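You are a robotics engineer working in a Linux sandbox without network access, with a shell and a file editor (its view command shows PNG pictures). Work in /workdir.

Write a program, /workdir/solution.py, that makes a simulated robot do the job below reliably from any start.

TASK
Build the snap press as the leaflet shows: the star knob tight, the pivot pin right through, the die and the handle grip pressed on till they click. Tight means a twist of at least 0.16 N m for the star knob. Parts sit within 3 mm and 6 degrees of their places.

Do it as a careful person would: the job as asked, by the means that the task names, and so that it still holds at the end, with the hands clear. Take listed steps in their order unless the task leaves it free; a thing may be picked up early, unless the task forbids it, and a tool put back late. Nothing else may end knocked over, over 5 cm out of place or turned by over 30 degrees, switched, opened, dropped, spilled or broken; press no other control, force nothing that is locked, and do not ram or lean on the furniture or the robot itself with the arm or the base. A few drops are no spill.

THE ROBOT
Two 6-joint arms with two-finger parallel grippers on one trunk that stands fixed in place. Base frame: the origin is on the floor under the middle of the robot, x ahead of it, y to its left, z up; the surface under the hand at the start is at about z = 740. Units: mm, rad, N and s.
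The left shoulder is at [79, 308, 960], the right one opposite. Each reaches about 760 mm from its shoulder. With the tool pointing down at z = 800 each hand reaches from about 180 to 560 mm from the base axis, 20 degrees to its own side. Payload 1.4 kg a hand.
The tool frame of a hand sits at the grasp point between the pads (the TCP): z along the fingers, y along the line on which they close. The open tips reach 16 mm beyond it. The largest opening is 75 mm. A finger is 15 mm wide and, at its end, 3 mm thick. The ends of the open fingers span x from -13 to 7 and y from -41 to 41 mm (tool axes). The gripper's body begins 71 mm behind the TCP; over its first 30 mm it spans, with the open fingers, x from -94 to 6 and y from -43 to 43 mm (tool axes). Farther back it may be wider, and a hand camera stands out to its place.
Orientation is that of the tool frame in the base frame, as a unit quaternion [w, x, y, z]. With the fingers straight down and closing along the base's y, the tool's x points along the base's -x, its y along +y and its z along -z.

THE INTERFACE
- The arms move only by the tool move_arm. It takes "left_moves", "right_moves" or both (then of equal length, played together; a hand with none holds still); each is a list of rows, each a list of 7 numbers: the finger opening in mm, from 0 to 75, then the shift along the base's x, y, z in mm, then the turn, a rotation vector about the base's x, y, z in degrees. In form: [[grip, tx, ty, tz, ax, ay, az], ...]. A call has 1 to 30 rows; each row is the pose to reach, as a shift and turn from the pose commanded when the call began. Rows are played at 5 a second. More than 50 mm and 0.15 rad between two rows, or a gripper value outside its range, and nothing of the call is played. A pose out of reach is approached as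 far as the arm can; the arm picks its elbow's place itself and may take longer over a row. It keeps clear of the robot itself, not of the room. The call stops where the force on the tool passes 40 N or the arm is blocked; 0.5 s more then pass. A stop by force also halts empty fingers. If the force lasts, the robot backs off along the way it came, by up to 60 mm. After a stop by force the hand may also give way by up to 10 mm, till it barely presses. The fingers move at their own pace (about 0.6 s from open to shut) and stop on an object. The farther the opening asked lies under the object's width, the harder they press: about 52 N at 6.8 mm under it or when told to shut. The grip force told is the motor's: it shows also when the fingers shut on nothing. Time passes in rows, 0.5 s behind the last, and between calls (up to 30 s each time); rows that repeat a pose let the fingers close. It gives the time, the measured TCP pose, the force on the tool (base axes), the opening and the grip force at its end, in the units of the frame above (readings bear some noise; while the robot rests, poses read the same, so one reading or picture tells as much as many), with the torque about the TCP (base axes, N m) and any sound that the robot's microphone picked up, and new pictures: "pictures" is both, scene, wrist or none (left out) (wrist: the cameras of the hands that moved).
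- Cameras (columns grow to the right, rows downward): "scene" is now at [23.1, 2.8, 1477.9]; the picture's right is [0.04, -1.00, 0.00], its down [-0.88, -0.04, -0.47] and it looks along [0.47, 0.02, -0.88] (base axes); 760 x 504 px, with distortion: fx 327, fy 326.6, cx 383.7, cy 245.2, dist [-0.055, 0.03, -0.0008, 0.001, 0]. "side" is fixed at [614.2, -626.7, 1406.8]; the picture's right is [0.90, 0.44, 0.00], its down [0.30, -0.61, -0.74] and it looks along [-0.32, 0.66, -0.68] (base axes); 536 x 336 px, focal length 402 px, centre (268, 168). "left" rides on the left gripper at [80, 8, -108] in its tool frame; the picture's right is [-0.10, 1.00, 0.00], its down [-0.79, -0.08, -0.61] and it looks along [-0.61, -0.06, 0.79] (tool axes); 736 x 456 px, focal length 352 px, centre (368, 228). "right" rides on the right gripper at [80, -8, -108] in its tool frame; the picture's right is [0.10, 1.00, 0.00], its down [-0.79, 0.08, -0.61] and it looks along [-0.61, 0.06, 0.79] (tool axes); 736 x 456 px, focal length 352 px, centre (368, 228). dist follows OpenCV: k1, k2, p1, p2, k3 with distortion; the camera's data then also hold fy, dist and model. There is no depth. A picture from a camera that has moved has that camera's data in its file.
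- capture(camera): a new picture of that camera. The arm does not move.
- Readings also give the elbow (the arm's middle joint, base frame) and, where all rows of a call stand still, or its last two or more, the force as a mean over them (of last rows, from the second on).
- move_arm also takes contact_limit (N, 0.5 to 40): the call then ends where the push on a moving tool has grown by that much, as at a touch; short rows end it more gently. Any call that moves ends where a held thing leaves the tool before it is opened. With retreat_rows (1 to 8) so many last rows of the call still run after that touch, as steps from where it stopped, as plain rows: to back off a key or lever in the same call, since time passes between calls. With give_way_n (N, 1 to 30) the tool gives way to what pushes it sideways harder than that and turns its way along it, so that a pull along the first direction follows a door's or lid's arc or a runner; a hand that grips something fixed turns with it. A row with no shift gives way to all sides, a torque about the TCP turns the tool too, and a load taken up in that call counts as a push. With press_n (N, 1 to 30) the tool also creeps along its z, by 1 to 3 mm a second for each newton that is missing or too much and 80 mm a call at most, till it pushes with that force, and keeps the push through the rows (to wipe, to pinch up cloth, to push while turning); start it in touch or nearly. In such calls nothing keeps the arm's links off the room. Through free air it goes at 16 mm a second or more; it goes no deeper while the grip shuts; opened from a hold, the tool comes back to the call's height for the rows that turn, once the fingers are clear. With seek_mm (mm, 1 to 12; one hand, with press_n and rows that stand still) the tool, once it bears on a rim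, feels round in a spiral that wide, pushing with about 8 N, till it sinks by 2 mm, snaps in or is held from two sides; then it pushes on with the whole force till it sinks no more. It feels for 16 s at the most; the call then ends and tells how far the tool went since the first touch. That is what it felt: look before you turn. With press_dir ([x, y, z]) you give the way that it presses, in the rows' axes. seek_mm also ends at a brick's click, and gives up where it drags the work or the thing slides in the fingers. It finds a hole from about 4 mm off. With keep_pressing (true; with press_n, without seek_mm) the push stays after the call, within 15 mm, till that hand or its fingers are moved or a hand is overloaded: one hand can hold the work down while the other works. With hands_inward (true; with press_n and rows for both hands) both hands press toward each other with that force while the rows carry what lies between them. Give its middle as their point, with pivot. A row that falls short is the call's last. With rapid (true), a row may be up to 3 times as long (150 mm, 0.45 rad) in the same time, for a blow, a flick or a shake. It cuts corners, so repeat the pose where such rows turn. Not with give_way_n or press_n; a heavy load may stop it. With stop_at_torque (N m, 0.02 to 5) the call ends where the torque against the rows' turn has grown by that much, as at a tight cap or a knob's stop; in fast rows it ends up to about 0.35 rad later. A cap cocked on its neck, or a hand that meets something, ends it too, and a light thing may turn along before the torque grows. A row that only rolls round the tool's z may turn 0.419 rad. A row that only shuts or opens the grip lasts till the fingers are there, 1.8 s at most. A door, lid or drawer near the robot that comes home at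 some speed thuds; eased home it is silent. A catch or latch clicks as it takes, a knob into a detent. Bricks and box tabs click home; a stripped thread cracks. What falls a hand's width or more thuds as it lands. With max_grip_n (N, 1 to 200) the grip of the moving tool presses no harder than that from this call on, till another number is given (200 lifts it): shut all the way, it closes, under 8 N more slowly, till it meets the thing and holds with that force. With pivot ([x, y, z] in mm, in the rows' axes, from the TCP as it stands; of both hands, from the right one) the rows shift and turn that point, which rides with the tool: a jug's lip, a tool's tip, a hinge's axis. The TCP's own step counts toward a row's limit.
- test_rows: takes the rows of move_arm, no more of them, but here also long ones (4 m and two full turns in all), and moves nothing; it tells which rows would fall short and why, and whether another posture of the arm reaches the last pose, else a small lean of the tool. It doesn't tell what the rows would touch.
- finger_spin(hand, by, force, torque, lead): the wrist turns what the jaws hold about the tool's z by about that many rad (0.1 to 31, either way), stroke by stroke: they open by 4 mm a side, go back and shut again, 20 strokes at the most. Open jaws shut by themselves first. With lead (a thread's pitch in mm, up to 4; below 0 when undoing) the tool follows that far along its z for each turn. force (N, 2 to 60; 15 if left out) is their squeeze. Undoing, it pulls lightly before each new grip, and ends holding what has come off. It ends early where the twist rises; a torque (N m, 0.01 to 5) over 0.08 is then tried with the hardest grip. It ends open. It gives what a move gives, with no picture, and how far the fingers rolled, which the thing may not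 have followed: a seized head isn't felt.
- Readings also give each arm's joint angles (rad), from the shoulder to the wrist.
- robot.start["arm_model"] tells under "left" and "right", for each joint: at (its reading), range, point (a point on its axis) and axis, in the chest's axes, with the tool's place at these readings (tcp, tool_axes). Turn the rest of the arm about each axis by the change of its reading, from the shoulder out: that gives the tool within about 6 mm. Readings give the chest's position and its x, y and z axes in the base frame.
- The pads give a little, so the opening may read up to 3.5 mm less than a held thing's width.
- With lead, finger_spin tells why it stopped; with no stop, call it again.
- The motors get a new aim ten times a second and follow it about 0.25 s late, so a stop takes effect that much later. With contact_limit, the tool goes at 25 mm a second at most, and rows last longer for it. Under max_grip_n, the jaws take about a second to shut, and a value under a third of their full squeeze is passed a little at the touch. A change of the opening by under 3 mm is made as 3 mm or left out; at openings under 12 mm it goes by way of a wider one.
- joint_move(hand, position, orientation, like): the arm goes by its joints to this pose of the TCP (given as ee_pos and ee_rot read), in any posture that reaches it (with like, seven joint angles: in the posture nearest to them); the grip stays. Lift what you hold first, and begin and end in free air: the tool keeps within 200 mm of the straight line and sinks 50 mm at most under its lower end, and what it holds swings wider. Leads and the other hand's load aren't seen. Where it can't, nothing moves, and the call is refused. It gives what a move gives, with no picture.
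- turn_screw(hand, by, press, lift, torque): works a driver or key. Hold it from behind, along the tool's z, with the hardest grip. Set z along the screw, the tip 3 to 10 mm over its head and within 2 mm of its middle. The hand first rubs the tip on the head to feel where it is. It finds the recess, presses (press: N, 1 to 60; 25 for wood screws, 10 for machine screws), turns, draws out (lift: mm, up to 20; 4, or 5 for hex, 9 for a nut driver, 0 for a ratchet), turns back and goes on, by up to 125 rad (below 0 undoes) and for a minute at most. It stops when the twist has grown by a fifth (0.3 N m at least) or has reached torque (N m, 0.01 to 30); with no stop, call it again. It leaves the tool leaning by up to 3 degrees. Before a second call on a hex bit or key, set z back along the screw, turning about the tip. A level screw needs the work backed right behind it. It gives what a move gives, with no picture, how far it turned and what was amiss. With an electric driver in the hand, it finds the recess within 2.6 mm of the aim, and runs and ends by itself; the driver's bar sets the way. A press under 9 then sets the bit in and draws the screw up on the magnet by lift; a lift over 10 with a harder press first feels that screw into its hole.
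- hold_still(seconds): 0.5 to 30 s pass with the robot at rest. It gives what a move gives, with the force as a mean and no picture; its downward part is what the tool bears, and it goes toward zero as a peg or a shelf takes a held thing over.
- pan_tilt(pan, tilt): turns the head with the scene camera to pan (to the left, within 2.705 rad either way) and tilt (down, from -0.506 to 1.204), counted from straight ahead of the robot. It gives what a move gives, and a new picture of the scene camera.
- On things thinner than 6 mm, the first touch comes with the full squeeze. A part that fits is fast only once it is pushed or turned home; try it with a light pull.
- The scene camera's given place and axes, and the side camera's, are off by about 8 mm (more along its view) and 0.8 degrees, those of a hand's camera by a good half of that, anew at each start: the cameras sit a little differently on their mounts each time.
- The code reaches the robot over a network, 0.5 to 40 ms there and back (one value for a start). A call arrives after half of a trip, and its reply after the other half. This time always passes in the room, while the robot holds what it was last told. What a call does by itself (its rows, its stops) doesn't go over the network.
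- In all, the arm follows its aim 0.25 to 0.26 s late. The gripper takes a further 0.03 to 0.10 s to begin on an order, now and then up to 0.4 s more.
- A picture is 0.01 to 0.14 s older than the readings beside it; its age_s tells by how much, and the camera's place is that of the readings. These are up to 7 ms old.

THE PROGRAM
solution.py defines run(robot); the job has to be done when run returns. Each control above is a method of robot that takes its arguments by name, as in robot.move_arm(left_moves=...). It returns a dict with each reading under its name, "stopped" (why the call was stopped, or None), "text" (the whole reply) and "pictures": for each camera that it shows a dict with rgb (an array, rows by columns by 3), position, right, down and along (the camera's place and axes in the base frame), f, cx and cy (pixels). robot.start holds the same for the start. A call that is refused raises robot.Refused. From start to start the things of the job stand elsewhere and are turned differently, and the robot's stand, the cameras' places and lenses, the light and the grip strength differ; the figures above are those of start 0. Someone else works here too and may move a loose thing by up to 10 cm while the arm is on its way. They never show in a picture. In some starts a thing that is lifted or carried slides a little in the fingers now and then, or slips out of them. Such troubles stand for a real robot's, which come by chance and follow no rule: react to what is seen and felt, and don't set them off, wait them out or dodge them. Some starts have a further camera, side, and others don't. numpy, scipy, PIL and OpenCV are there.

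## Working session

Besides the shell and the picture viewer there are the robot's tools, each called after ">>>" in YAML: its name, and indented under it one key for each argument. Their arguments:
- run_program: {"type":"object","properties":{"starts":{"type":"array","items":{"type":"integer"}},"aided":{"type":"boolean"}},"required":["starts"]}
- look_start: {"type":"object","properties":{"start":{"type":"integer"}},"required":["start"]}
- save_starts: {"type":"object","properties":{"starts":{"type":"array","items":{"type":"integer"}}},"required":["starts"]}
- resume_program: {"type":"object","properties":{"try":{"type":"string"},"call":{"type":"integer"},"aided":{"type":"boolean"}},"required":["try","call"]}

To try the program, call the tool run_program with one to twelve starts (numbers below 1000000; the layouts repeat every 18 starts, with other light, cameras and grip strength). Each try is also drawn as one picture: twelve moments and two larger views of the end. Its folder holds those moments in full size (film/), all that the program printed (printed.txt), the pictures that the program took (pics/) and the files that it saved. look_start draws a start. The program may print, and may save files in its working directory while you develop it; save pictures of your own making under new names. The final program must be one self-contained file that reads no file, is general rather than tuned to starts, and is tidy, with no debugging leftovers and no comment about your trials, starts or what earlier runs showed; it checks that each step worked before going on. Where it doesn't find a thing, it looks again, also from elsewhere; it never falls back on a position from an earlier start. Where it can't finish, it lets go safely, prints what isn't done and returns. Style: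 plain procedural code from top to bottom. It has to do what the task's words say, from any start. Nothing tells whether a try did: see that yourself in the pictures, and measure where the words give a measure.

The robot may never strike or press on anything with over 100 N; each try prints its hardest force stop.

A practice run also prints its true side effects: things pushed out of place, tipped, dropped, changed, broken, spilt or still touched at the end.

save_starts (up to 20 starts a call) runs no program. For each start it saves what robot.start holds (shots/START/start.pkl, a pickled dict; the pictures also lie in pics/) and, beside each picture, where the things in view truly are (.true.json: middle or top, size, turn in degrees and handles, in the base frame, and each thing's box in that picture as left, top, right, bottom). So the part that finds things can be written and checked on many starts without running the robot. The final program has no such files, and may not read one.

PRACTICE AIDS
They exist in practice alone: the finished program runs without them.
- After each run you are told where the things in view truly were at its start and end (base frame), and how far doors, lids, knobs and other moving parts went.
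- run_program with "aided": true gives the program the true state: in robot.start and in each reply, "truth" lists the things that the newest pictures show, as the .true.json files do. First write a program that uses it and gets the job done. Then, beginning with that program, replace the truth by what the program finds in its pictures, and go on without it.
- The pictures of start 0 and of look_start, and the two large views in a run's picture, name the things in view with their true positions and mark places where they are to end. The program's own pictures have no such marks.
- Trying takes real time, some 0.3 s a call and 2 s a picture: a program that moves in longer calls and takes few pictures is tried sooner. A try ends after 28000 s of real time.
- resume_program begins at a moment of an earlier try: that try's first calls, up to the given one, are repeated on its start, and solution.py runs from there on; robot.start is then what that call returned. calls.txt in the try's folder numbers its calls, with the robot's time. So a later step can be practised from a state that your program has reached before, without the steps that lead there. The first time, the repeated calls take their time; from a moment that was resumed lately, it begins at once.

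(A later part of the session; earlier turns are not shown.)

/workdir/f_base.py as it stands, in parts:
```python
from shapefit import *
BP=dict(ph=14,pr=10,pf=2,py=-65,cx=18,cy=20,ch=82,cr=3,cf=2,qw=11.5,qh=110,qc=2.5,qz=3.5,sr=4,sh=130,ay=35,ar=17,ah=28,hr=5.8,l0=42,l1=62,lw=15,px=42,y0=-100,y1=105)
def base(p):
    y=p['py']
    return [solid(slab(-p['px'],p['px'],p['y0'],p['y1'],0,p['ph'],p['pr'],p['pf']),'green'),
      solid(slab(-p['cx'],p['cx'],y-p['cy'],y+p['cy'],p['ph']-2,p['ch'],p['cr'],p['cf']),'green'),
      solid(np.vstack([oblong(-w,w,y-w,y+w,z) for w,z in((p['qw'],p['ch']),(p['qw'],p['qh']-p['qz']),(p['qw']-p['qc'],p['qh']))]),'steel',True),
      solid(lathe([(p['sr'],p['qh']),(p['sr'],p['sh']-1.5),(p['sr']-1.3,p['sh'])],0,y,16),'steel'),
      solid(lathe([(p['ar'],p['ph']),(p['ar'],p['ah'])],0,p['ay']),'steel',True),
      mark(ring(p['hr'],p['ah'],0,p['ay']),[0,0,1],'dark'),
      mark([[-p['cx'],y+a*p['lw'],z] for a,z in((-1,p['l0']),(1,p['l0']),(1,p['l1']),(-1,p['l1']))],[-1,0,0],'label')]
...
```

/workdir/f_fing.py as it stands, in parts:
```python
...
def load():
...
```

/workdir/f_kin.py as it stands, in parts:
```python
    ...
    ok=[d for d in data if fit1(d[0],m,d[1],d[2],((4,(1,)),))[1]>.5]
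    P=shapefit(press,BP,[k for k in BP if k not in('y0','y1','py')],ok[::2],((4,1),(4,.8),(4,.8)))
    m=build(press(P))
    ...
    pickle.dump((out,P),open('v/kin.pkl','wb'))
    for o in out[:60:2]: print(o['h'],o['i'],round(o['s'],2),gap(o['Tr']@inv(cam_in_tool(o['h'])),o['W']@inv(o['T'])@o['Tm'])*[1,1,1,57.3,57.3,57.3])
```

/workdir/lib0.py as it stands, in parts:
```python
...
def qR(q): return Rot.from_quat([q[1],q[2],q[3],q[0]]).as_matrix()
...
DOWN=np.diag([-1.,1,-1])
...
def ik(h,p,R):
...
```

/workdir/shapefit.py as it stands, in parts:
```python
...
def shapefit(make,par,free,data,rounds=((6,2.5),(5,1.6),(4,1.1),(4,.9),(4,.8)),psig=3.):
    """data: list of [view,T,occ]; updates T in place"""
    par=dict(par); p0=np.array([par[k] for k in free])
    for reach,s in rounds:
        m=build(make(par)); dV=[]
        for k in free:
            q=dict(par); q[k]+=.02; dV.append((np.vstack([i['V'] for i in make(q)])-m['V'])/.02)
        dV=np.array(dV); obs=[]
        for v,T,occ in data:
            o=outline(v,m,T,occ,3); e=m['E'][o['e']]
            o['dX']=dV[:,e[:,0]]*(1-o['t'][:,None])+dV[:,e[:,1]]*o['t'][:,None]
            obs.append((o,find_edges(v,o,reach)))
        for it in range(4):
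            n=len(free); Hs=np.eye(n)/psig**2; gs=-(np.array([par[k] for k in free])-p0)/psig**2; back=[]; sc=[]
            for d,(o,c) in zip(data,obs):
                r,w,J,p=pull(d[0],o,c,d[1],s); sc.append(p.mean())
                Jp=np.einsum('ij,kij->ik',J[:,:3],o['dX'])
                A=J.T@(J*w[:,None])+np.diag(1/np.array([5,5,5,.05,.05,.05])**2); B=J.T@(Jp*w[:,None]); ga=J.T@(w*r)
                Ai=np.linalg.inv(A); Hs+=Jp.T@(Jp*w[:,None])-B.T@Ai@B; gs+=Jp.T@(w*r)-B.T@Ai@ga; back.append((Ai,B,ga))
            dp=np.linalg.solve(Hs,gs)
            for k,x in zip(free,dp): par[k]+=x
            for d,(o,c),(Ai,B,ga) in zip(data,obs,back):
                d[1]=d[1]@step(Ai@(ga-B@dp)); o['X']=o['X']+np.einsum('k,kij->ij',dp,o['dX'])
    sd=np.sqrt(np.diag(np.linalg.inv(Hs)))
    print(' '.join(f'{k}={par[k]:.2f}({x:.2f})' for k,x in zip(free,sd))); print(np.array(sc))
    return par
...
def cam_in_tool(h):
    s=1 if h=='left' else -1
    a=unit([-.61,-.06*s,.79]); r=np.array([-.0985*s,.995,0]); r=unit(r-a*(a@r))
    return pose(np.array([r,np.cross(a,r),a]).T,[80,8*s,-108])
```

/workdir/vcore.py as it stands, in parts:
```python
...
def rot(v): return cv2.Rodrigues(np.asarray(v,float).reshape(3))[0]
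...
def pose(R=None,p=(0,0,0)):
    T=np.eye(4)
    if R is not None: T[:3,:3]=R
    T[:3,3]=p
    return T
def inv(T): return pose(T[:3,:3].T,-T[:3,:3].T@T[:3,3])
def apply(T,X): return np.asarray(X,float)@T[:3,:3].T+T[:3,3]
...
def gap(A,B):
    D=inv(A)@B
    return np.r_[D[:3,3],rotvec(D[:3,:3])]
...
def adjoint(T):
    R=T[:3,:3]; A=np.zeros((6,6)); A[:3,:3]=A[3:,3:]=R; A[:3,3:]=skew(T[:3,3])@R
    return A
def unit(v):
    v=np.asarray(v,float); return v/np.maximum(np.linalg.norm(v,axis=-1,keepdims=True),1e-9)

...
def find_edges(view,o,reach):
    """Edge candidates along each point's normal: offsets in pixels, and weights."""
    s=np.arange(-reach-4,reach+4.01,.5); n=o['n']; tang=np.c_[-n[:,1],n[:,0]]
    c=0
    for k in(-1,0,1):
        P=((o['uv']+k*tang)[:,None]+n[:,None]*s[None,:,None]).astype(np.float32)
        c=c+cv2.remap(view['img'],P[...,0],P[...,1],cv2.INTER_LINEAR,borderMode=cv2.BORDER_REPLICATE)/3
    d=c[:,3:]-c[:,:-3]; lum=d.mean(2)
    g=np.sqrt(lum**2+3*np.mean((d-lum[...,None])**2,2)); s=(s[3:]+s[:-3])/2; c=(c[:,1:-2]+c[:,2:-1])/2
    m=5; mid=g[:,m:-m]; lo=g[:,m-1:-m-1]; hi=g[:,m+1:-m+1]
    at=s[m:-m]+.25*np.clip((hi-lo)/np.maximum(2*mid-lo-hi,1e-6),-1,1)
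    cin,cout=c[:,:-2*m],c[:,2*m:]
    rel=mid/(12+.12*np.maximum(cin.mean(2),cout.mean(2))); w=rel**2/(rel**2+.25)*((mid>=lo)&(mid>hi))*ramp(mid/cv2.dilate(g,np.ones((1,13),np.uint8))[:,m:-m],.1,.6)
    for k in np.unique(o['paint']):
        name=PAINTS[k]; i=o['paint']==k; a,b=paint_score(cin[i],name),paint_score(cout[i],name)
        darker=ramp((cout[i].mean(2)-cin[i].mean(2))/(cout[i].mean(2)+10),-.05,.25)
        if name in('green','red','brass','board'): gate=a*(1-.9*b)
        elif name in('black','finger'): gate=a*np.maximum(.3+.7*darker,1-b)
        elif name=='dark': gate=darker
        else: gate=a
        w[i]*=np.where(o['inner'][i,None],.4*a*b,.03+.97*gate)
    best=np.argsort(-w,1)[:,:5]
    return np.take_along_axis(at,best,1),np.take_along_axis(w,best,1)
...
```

```bash
cd /workdir; sed -i 's|ramp(mid/cv2.dilate(g,np.ones((1,13),np.uint8))\[:,m:-m\],.1,.6)|ramp(mid/(cv2.dilate(g,np.ones((1,13),np.uint8))[:,m:-m]+1e-3),.1,.6)|' vcore.py
python3 - <<'E'
s=open('f_base.py').read()
s=s.replace("0,p['ph'],p['pr'],p['pf'])","0,p['ph'],p['pr'],p['pf'],p['pg'])").replace("BP=dict(","BP=dict(pg=2,")
open('f_base.py','w').write(s)
s=open('f_kin.py').read()
s=s.replace("if k not in('y0','y1','py')]","if k not in('py','bx0','bx1','by0','by1')]").replace("((4,1),(4,.8),(4,.8))","((4,1),(4,.8),(4,.8),(4,.8),(4,.8))").replace("; print(np.array(sc))","").replace("    for o in out[:60:2]","    for o in out[:0]")
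open('f_kin.py','w').write(s)
s=open('shapefit.py').read()
s=s.replace("print(np.array(sc))","print('score',np.mean(sc).round(2),np.min(sc).round(2))")
open('shapefit.py','w').write(s)
E
python3 f_kin.py
cat > f_kin2.py <<'E'
from shapefit import *
from lib0 import ik,qR,DOWN
out,P=pickle.load(open('v/kin.pkl','rb'))
def chain(h,q):
    s=1 if h=='left' else -1
    T=pose(rot([0,0,-s*q[0]]),[60,300*s,960]); A=[(T[:3,3].copy(),np.array([0,0,-s*1.]))]
    for p,a,x in(([20,0,0],[0,1,0],q[1]),([0,0,264],[0,1,0],q[2]-np.pi/2),([245,0,60],[0,1,0],q[3]-np.pi/2),([0,0,-74],[s,0,0],q[4]-np.pi/2),([0,0,0],[0,0,s],q[5])):
        T=T@pose(rot(np.array(a)*x),p); A.append((T[:3,3].copy(),T[:3,:3]@a))
    return T@pose(DOWN,[-44,0,-166.3]),A
if __name__=='__main__':
  for r in sorted({o['run'] for o in out}):
    for h in('left','right'):
        O=[o for o in out if o['run']==r and o['h']==h]; print(r,h); D=[]
        for o in O:
            Tr=pose(qR(o['rd'][h+'_ee_rot']),o['rd'][h+'_ee_pos']); Tt=o['W']@inv(o['T'])@o['Tm']
            q=np.array(o['rd'][h+'_joint angles'])[[0,1,3,4,5,6]]
            qt=ik(h,Tt[:3,3],Tt[:3,:3])[0]
            if qt is None: continue
            D.append(np.degrees(qt-q))
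            if r=='007_start14' and h=='left': print(o['name'],q,D[-1],gap(Tr,chain(h,q)[0])[:3],gap(Tr@cam_in_tool(h),o['Tr'])*[1,1,1,57.3,57.3,57.3])
        print(np.mean(D,0),np.std(D,0))
E
python3 f_kin2.py
```

```text
pg=3.67(0.09) ph=16.79(0.07) pr=13.45(0.10) pf=3.10(0.12) cx=19.09(0.04) cy=19.03(0.04) ch=85.85(0.06) cr=3.48(0.13) cf=3.46(0.12) qw=11.02(0.02) qh=113.86(0.05) qc=1.80(0.04) qz=3.34(0.13) sr=3.78(0.03) sh=131.07(0.08) ay=40.10(0.04) ar=16.82(0.02) ah=30.21(0.05) hr=6.09(0.03) l0=46.16(0.08) l1=64.60(0.07) lw=15.21(0.04) px=41.91(0.03) y0=-99.72(0.04) y1=104.87(0.05)
score 0.7 0.52
006_start3 left
[ 1.36 -2.12  2.55 -2.44  2.1   0.66] [0.5  0.98 1.59 1.18 0.31 0.55]
006_start3 right
[ 1.51  1.13 -1.26  1.43  3.91 -1.31] [0.19 0.56 0.8  0.63 0.3  0.24]
006_start4 left
[-0.25  0.19 -0.28  0.93 -0.13  0.54] [0.2  0.24 0.45 0.3  0.2  0.23]
006_start4 right
[-1.39  1.73 -1.69  2.85 -1.59 -0.02] [0.45 0.47 1.12 0.79 0.38 0.52]
007_start14 left
cal [1.03 0.56 1.2  1.29 2.06 1.38] [-1.8   1.07 -0.5   2.42 -0.45 -0.34] [ 0.08 -0.08  0.18] [ 0.09  0.1  -0.35  0.06  0.02  0.05]
cal [ 0.55  0.38  1.56  0.82  1.12 -0.68] [-1.26  2.46 -3.    5.18 -0.08 -0.11] [-0.17 -0.1  -0.17] [-0.51  0.27  0.34  0.12  0.07 -0.08]
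cal [0.29 0.64 1.01 1.44 1.22 0.36] [-0.75  3.91 -6.11  6.12 -0.28  0.55] [-0.04 -0.16 -0.1 ] [ 0.01 -0.03 -0.19  0.09  0.03 -0.  ]
cal [ 0.35 -0.64  2.52  0.49  1.49 -0.41] [-2.49  3.27 -0.57  1.32 -1.87 -0.5 ] [-0.18  0.09  0.14] [-0.23  0.09  0.18  0.07  0.04 -0.01]
cal [0.87 0.53 1.05 1.28 1.67 0.65] [-1.62  1.97 -2.15  4.22 -0.49  0.02] [-0.27  0.25 -0.07] [-0.1   0.31 -0.11  0.19  0.06 -0.07]
small [0.87 0.53 1.05 1.28 1.67 0.65] [-1.48  2.28 -2.68  4.49 -0.36  0.08] [ 0.24 -0.05  0.2 ] [-0.11 -0.03  0.11  0.19  0.04 -0.05]
small [0.87 0.55 1.02 1.29 1.67 0.65] [-1.46  2.35 -2.9   4.66 -0.36  0.08] [-0.23 -0.14  0.12] [-0.41 -0.01  0.09  0.04  0.08  0.03]
cal [0.65 0.41 1.48 1.05 1.77 0.43] [-1.35  2.21 -2.44  4.01 -0.49  0.26] [-0.02 -0.15  0.13] [-0.06 -0.01 -0.26  0.13  0.1  -0.07]
cal [-0.05  0.2   1.74  1.04  1.15 -1.37] [-0.41  2.73 -2.99  3.88 -0.14  1.  ] [ 0.1   0.47 -0.3 ] [-0.55  0.41 -0.09  0.17  0.04 -0.08]
cal [ 0.46  0.27  1.61  0.99  1.36 -0.13] [-1.51  2.62 -2.92  4.57 -0.35  0.05] [-0.32 -0.27 -0.18] [-0.18 -0.04 -0.04  0.05  0.   -0.08]
cal [ 0.46  0.44  1.25  1.2   1.38 -1.22] [-1.06  2.78 -3.69  4.73  0.2   0.34] [-0.38 -0.11 -0.16] [-0.47  0.3   0.11  0.14  0.09 -0.05]
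cal [1.29 0.4  1.41 1.16 2.19 1.26] [-2.02  0.26  1.17  1.46 -0.54 -0.8 ] [-0.02  0.04  0.41] [-0.25  0.21 -0.15  0.14  0.12 -0.1 ]
small [1.29 0.4  1.42 1.16 2.19 1.27] [-2.03  0.27  1.28  1.42 -0.53 -0.84] [-0.23 -0.01  0.05] [ 0.08  0.18 -0.05  0.1  -0.05 -0.01]
small [1.29 0.41 1.41 1.16 2.19 1.26] [-1.88  0.27  1.25  1.46 -0.55 -0.73] [-0.03  0.07 -0.15] [-0.08 -0.36 -0.2   0.03  0.1  -0.04]
cal [0.52 0.66 1.13 1.28 1.61 1.19] [-1.17  2.62 -3.77  4.39 -0.58  0.32] [0.22 0.29 0.13] [ 0.28 -0.19 -0.06 -0.01  0.05 -0.08]
cal [ 0.47  0.46  1.34  1.16  1.41 -0.91] [-1.1   2.2  -2.74  4.3   0.16  0.3 ] [-0.02  0.13  0.05] [-0.27  0.19  0.32  0.12 -0.   -0.13]
cal [0.36 0.14 1.93 0.75 1.71 0.78] [-1.15  2.4  -2.29  3.48 -1.06  0.23] [-0.16 -0.22  0.3 ] [-0.3  -0.05 -0.15  0.02  0.09 -0.  ]
cal [0.56 0.54 1.36 1.16 1.78 0.79] [-1.47  2.58 -3.31  4.37 -0.55  0.32] [-0.11 -0.48 -0.14] [0.09 0.08 0.1  0.15 0.05 0.06]
cal [ 0.47  0.05  2.03  0.57  1.07 -0.42] [-1.43  2.52 -2.33  4.69 -0.43 -0.36] [-0.05  0.13  0.15] [-0.47 -0.15  0.07  0.13  0.11 -0.03]
small [ 0.46  0.04  2.04  0.58  1.06 -0.44] [-1.49  2.5  -2.34  4.69 -0.41 -0.44] [-0.17 -0.38  0.13] [-0.88  0.3  -0.05  0.08  0.18 -0.02]
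small [ 0.46  0.04  2.03  0.58  1.06 -0.43] [-1.68  2.5  -2.33  4.64 -0.43 -0.43] [ 0.18  0.09 -0.36] [-0.86  0.33  0.02  0.11  0.13 -0.  ]
cal [ 0.75  0.67  1.12  1.01  1.54 -0.69] [-1.58  2.45 -3.37  5.02 -0.04  0.05] [-0.27 -0.5   0.26] [-0.68  0.2  -0.06  0.09  0.02 -0.07]
cal [ 0.78 -0.52  2.19  1.03  1.94  0.68] [-3.38  1.25  0.38  1.11 -1.68 -1.77] [-0.15 -0.18 -0.22] [ 0.01  0.04 -0.16  0.11  0.1  -0.05]
cal [ 0.81 -0.    1.96  0.72  1.93  0.13] [-2.18  1.46 -0.65  2.6  -0.95 -0.45] [-0.07  0.12  0.21] [ 0.07  0.03 -0.32  0.12  0.04  0.02]
cal [ 0.44  0.67  1.16  1.29  1.18 -0.68] [-0.95  3.24 -4.97  5.69  0.35  0.26] [ 0.08 -0.28 -0.27] [-0.68 -0.24 -0.02  0.05  0.06 -0.05]
cal [ 0.29  0.3   1.75  0.91  0.86 -1.  ] [-1.09  2.65 -3.24  5.17  0.11 -0.1 ] [-0.09 -0.4   0.29] [-0.64  0.57  0.03  0.13  0.06 -0.12]
small [ 0.29  0.29  1.76  0.89  0.86 -1.  ] [-1.09  2.7  -3.23  5.19  0.13 -0.09] [-0.13 -0.02 -0.3 ] [-0.79  0.23  0.12  0.1   0.09 -0.1 ]
small [ 0.28  0.29  1.76  0.91  0.86 -1.  ] [-1.02  2.71 -3.25  5.06  0.12 -0.04] [ 0.48 -0.01  0.24] [-0.4   0.01  0.53  0.07  0.07 -0.07]
cal [ 0.35  0.09  1.9   0.82  1.57 -0.16] [-1.54  2.52 -2.32  3.69 -0.58  0.27] [ 0.05 -0.53 -0.02] [-0.48 -0.04 -0.19  0.15  0.08 -0.07]
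cal [ 0.49 -0.35  2.    1.02  1.52  0.19] [-2.34  2.2  -0.8   2.6  -1.07 -0.65] [ 0.02 -0.19 -0.31] [-0.28  0.15 -0.17  0.08  0.03 -0.06]
[-1.53  2.23 -2.23  3.89 -0.44 -0.12] [0.57 0.85 1.72 1.4  0.5  0.52]
007_start14 right
[-0.05 -0.84  1.02 -0.36 -0.33  1.18] [0.29 0.24 0.29 0.29 0.38 0.33]
007_start7 left
[-1.08  1.56 -1.79  2.44 -0.31  4.01] [0.42 0.25 0.78 0.57 0.52 0.34]
007_start7 right
[-1.83  5.46 -6.71  7.68 -0.73  0.42] [1.03 1.31 2.94 2.15 0.73 1.01]
```

```bash
cd /workdir; cat > f_kin3.py <<'E'
from f_kin2 import *
def feats(o,prev):
    h=o['h']; q=np.array(o['rd'][h+'_joint angles'])[[0,1,3,4,5,6]]
    T,A=chain(h,q); C=T@inv(o['Tm']); Ci=inv(C); F={}
    def screw(p,a): return np.r_[Ci[:3,:3]@np.cross(a,C[:3,3]-p),Ci[:3,:3]@a]
    def slide(a): return np.r_[Ci[:3,:3]@a,0,0,0]
    J=[screw(*a) for a in A]
    masses=[((A[1][0]+A[2][0])/2,1.2,1),((A[2][0]+A[3][0])/2,.9,2),(A[3][0],.4,3),(A[4][0],.35,4),(apply(T,[-44,0,-90]),.7,5)]
    for i in range(6):
        F['off',i]=(J[i],.04)
        tau=sum(np.cross(p-A[i][0],[0,0,-9.81*m])@A[i][1]/1000 for p,m,k in masses if k>=i)
        if 0<i<5: F['grav',i]=(J[i]*tau,.01)
        F['scale',i]=(J[i]*(q[i]-[.5,.3,1.6,1,1.57,0][i]),.02)
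        F['sin',i]=(J[i]*np.sin(q[i]),.02);F['cos',i]=(J[i]*np.cos(q[i]),.02)
        F['back',i]=(J[i]*np.clip((q[i]-prev[i])/.01,-1,1),.005)
        for k in range(3):
            a=np.eye(3)[k]
            if i>0:
                u=np.cross(A[i][1],unit(A[min(i+1,5)][0]-A[i][0]+1e-9) if i<4 else A[i-1][1] if i==4 else T[:3,0]); w=np.cross(A[i][1],u); a=[A[i][1],u,w][k]
                F['link',i,k]=(slide(a),2)
                if k: F['tilt',i,k]=(screw(A[i][0],a),.01)
    for k in range(3):
        a=np.eye(3)[k]; F['basep',k]=(slide(a),10); F['baser',k]=(screw(A[0][0],a),.02)
        F['toolp',k]=(slide(T[:3,k]),10); F['toolr',k]=(screw(T[:3,3],T[:3,k]),.02)
    Ct=o['W']@inv(o['T']); y=gap(C,Ct)
    Ad=adjoint(inv(o['T'])); cov=inv_(Ad,o['H'])
    return F,y,cov,q,adjoint(o['Tm'].copy() if 0 else inv(o['Tm']))
def inv_(Ad,H):
    B=np.linalg.inv(Ad); return B@np.linalg.inv(H)@B.T
def run(groups,show=False):
    R=[]
    for r in sorted({o['run'] for o in out}):
      for h in('left','right'):
        O=[o for o in out if o['run']==r and o['h']==h]; prev=np.zeros(6); D=[]
        for o in O:
            d=feats(o,prev); prev=d[3]
            if o['s']>.55: D.append(d)
        keys=[k for k in D[0][0] if k[0] in groups]; sg=np.array([D[0][0][k][1] for k in keys])
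        X=[np.array([d[0][k][0] for k in keys]).T for d in D]; Wt=[np.linalg.inv(d[2]*2+np.diag([.4,.4,.4,.002,.002,.002])**2) for d in D]
        H=np.diag(1/sg**2)+sum(x.T@w@x for x,w in zip(X,Wt)); g=sum(x.T@w@d[1] for x,w,d in zip(X,Wt,D))
        if show: print(r,h,' '.join(f"{k[0][:5]}{''.join(map(str,k[1:]))}={v*(1 if s>1 else 57.3):.2f}" for k,v,s in zip(keys,np.linalg.solve(H,g),sg)))
        for x,w,d in zip(X,Wt,D):
            th=np.linalg.solve(H-x.T@w@x,g-x.T@w@d[1]); R.append(d[4]@(d[1]-x@th))
    R=np.array(R); print(groups,np.median(abs(R),0)*1.48*[1,1,1,57.3,57.3,57.3],R.std(0)*[1,1,1,57.3,57.3,57.3])
b=['off','toolp','toolr']
run(b);run(b+['basep']);b+=['basep'];run(b+['baser'])
for g in('grav','scale','back','link','tilt'): run(b+[g])
run(b+['sin','cos'])
run(b+['grav','back'],True)
run(b+['grav','back','scale','link','tilt','baser'])
E
python3 f_kin3.py
```

```text
['off', 'toolp', 'toolr'] [1.54 1.4  1.53 0.22 0.28 0.15] [1.78 2.27 2.12 0.27 0.24 0.15]
['off', 'toolp', 'toolr', 'basep'] [1.1  0.8  0.98 0.18 0.23 0.15] [1.03 0.86 1.04 0.18 0.19 0.15]
['off', 'toolp', 'toolr', 'basep', 'baser'] [0.56 0.75 0.53 0.13 0.09 0.14] [0.62 0.73 0.52 0.14 0.09 0.12]
['off', 'toolp', 'toolr', 'basep', 'grav'] [0.93 0.78 0.94 0.16 0.17 0.15] [1.02 0.89 0.99 0.17 0.16 0.14]
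['off', 'toolp', 'toolr', 'basep', 'scale'] [0.97 0.87 0.93 0.15 0.18 0.14] [1.   0.94 1.03 0.17 0.17 0.14]
['off', 'toolp', 'toolr', 'basep', 'back'] [0.88 0.6  0.96 0.18 0.22 0.13] [0.97 0.75 1.07 0.19 0.19 0.14]
['off', 'toolp', 'toolr', 'basep', 'link'] [0.88 0.8  0.95 0.17 0.21 0.15] [0.92 0.87 1.1  0.18 0.18 0.14]
['off', 'toolp', 'toolr', 'basep', 'tilt'] [0.98 0.81 0.98 0.16 0.2  0.14] [0.94 0.89 1.05 0.18 0.17 0.14]
['off', 'toolp', 'toolr', 'basep', 'sin', 'cos'] [1.06 0.84 1.   0.14 0.17 0.13] [1.01 0.94 1.06 0.17 0.17 0.14]
006_start3 left off0=0.22 back0=-0.12 off1=-0.21 grav1=0.02 back1=0.04 off2=0.09 grav2=-0.01 back2=0.02 off3=-2.40 grav3=0.41 back3=-0.01 off4=1.35 grav4=0.45 back4=-0.02 off5=-0.35 back5=-0.05 basep0=-10.24 toolp0=1.92 toolr0=-0.24 basep1=-2.58 toolp1=-0.18 toolr1=0.26 basep2=1.89 toolp2=-0.65 toolr2=0.09
006_start3 right off0=0.89 back0=-0.05 off1=-0.09 grav1=0.03 back1=-0.03 off2=-1.48 grav2=0.30 back2=-0.05 off3=1.00 grav3=0.02 back3=-0.01 off4=3.47 grav4=0.13 back4=-0.03 off5=-1.62 back5=-0.00 basep0=2.34 toolp0=1.38 toolr0=0.29 basep1=5.80 toolp1=-0.49 toolr1=0.25 basep2=1.49 toolp2=0.23 toolr2=-0.40
006_start4 left off0=-0.40 back0=-0.09 off1=-0.45 grav1=0.07 back1=-0.01 off2=-1.71 grav2=0.45 back2=0.01 off3=0.14 grav3=0.10 back3=0.01 off4=-0.54 grav4=0.31 back4=-0.04 off5=0.33 back5=-0.08 basep0=2.12 toolp0=2.10 toolr0=-0.29 basep1=-0.95 toolp1=-0.62 toolr1=0.21 basep2=1.16 toolp2=-1.99 toolr2=-0.08
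006_start4 right off0=-0.65 back0=-0.09 off1=-0.42 grav1=0.05 back1=-0.01 off2=-1.05 grav2=0.35 back2=-0.04 off3=2.10 grav3=0.10 back3=-0.02 off4=-1.63 grav4=0.09 back4=-0.06 off5=0.55 back5=0.01 basep0=10.11 toolp0=1.80 toolr0=0.34 basep1=-0.08 toolp1=-0.39 toolr1=0.44 basep2=0.90 toolp2=-0.41 toolr2=0.14
007_start14 left off0=-0.23 back0=-0.12 off1=-0.58 grav1=0.06 back1=0.01 off2=0.42 grav2=-0.01 back2=0.02 off3=3.38 grav3=0.51 back3=-0.03 off4=-0.36 grav4=0.44 back4=-0.05 off5=0.98 back5=-0.00 basep0=14.66 toolp0=1.41 toolr0=-0.21 basep1=1.71 toolp1=-0.62 toolr1=0.26 basep2=-2.39 toolp2=-0.94 toolr2=-0.24
007_start14 right off0=-0.35 back0=-0.07 off1=-0.23 grav1=0.05 back1=-0.03 off2=-1.77 grav2=0.29 back2=0.03 off3=-0.50 grav3=0.58 back3=0.00 off4=-0.65 grav4=-0.19 back4=0.03 off5=0.71 back5=-0.05 basep0=-4.79 toolp0=2.11 toolr0=0.17 basep1=-0.77 toolp1=-0.23 toolr1=0.52 basep2=0.73 toolp2=1.06 toolr2=0.18
007_start7 left off0=-0.58 back0=-0.08 off1=-0.17 grav1=0.05 back1=-0.00 off2=-2.74 grav2=0.49 back2=-0.01 off3=2.25 grav3=-0.08 back3=-0.00 off4=-0.38 grav4=0.07 back4=0.01 off5=3.57 back5=-0.01 basep0=6.83 toolp0=0.57 toolr0=-0.16 basep1=0.95 toolp1=-0.73 toolr1=0.53 basep2=-1.87 toolp2=-1.50 toolr2=-0.89
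007_start7 right off0=-0.62 back0=-0.14 off1=-0.32 grav1=0.05 back1=0.01 off2=-2.82 grav2=0.44 back2=-0.01 off3=6.96 grav3=0.39 back3=-0.01 off4=-0.75 grav4=1.08 back4=-0.06 off5=1.36 back5=-0.02 basep0=23.71 toolp0=0.96 toolr0=0.32 basep1=1.26 toolp1=0.03 toolr1=0.28 basep2=-6.50 toolp2=0.51 toolr2=0.34
['off', 'toolp', 'toolr', 'basep', 'grav', 'back'] [0.89 0.58 0.97 0.16 0.18 0.12] [0.98 0.77 1.02 0.17 0.17 0.13]
['off', 'toolp', 'toolr', 'basep', 'grav', 'back', 'scale', 'link', 'tilt', 'baser'] [0.46 0.53 0.44 0.09 0.08 0.09] [0.54 0.56 0.49 0.09 0.08 0.09]
```

```bash
cd /workdir && ls && cat lib0.py
```

```text
body.py
dbg.py
f_base.py
f_fing.py
f_head.py
f_kin.py
f_kin2.py
f_kin3.py
f_small.py
kin.py
lib0.py
mont.py
pics
runs
shapefit.py
shots
solution.py
start0
summ.py
t1.py
v
vcore.py
import numpy as np, cv2, pickle, math
from scipy.spatial.transform import Rotation as Rot
def qR(q): return Rot.from_quat([q[1],q[2],q[3],q[0]]).as_matrix()
def Rq(R):
    q=Rot.from_matrix(R).as_quat(); return [q[3],q[0],q[1],q[2]]
def rv(v): return Rot.from_rotvec(np.asarray(v,float)).as_matrix()
def rx(d): return rv([math.radians(d),0,0])
def ry(d): return rv([0,math.radians(d),0])
def rz(d): return rv([0,0,math.radians(d)])
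DOWN=np.diag([-1.,1,-1])
S={}
def init(robot):
    S['robot']=robot; S['last']=robot.start; S['log']=[]
    for h in('left','right'):
        S[h]=dict(p=np.array(robot.start[h+'_ee_pos'],float),R=qR(robot.start[h+'_ee_rot']),g=75.)
def meas(h):
    r=S['last']; return np.array(r[h+'_ee_pos'],float),qR(r[h+'_ee_rot'])
def go(h,p=None,R=None,g=None,step=40,astep=0.13,hold=0,**kw):
    c=S[h]
    p=c['p'] if p is None else np.asarray(p,float); R=c['R'] if R is None else R; g=c['g'] if g is None else g
    while True:
        d=p-c['p']; w=Rot.from_matrix(R@c['R'].T).as_rotvec()
        n=max(1,int(math.ceil(max(np.linalg.norm(d)/step,np.linalg.norm(w)/astep))))
        m=min(n,30-hold)
        rows=[[g,*(d*i/n),*np.degrees(w*i/n)] for i in range(1,m+1)]
        if m==n: rows+= [rows[-1]]*hold
        r=S['robot'].move_arm(**{h+'_moves':[[float(x) for x in a] for a in rows]},**kw)
        S['last']=r
        c['p']=c['p']+d*m/n; c['R']=rv(w*m/n)@c['R']; c['g']=g
        pm,Rm=meas(h)
        if r['stopped'] or S.get('verbose'): print(h,'cmd',c['p'].round(1),'err',(pm-c['p']).round(1),'F',r[h+'_contact_force'],r['stopped'])
        if r['stopped'] or m==n: return r
def cap(cam,name=None):
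    r=S['robot'].capture(camera=cam); S['log'].append((name,cam,r)); return r
def dump():
    pickle.dump(S['log'],open('log.pkl','wb'))
LO=np.array([-2.583,-1.536,0.035,-1.536,0.035,-2.059]);HI=np.array([3.019,2.059,3.054,1.536,3.107,2.059])
def ik(h,p,R):
    s=1 if h=='left' else -1
    W=np.asarray(p,float)-R@[44,0,166.3]-[60,300*s,960]
    yaw=math.atan2(W[1],W[0])
    th,ph,ps=Rot.from_matrix(rv([0,0,-yaw])@R@DOWN).as_euler('YXZ')
    x=math.hypot(W[0],W[1])+74*math.sin(th)-20; z=W[2]+74*math.cos(th)
    d=math.hypot(x,z); l1,l2=264.,252.24
    if d>l1+l2-0.1: return None,(l1+l2-d)/200
    b=math.acos((d*d-l1*l1-l2*l2)/(2*l1*l2))
    q2=math.atan2(x,z)-math.atan2(l2*math.sin(b),l1+l2*math.cos(b))
    q4=b+math.atan2(60,245)
    q5=th-q2-q4+math.pi
    q=np.array([-s*yaw,q2,q4,q5,math.pi/2+s*ph,s*ps])
    return q,min((q-LO).min(),(HI-q).min(),(l1+l2-d)/200)
def goto(h,p,R,**kw):
    q,m=ik(h,p,R)
    if m<0: print('UNREACH',p,m); return
    r=go(h,p,R,**kw)
    if r['stopped'] or np.linalg.norm(meas(h)[0]-S[h]['p'])>15: print(r['text']); S[h]['p'],S[h]['R']=meas(h)
    return r
def viewpose(P,az,lean,d):
    R=rz(az)@ry(-lean)@DOWN
    pt=np.array([80-d*math.sin(math.radians(20)),0,-108+d*math.cos(math.radians(20))])
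    return np.asarray(P,float)-R@pt,R
def look(h,name,P,views,zs=935):
    for az,lean,d in views:
        p,R=viewpose(P,az,lean,d)
        if ik(h,p,R)[1]<0.03 or ik(h,[p[0],p[1],max(zs,p[2])],R)[1]<0.03: print('skip',name,az,lean,d); continue
        c=S[h]['p']
        if c[2]<zs-5: goto(h,[c[0],c[1],zs],S[h]['R'])
        goto(h,[p[0],p[1],max(zs,p[2])],R)
        goto(h,p,R,hold=2)
        r=S['robot'].capture(camera=h); S['log'].append((name,h,r,{k:v for k,v in S['last'].items() if k!='pictures'}))
    c=S[h]['p']
    if c[2]<zs-5: goto(h,[c[0],c[1],zs],S[h]['R'])
```

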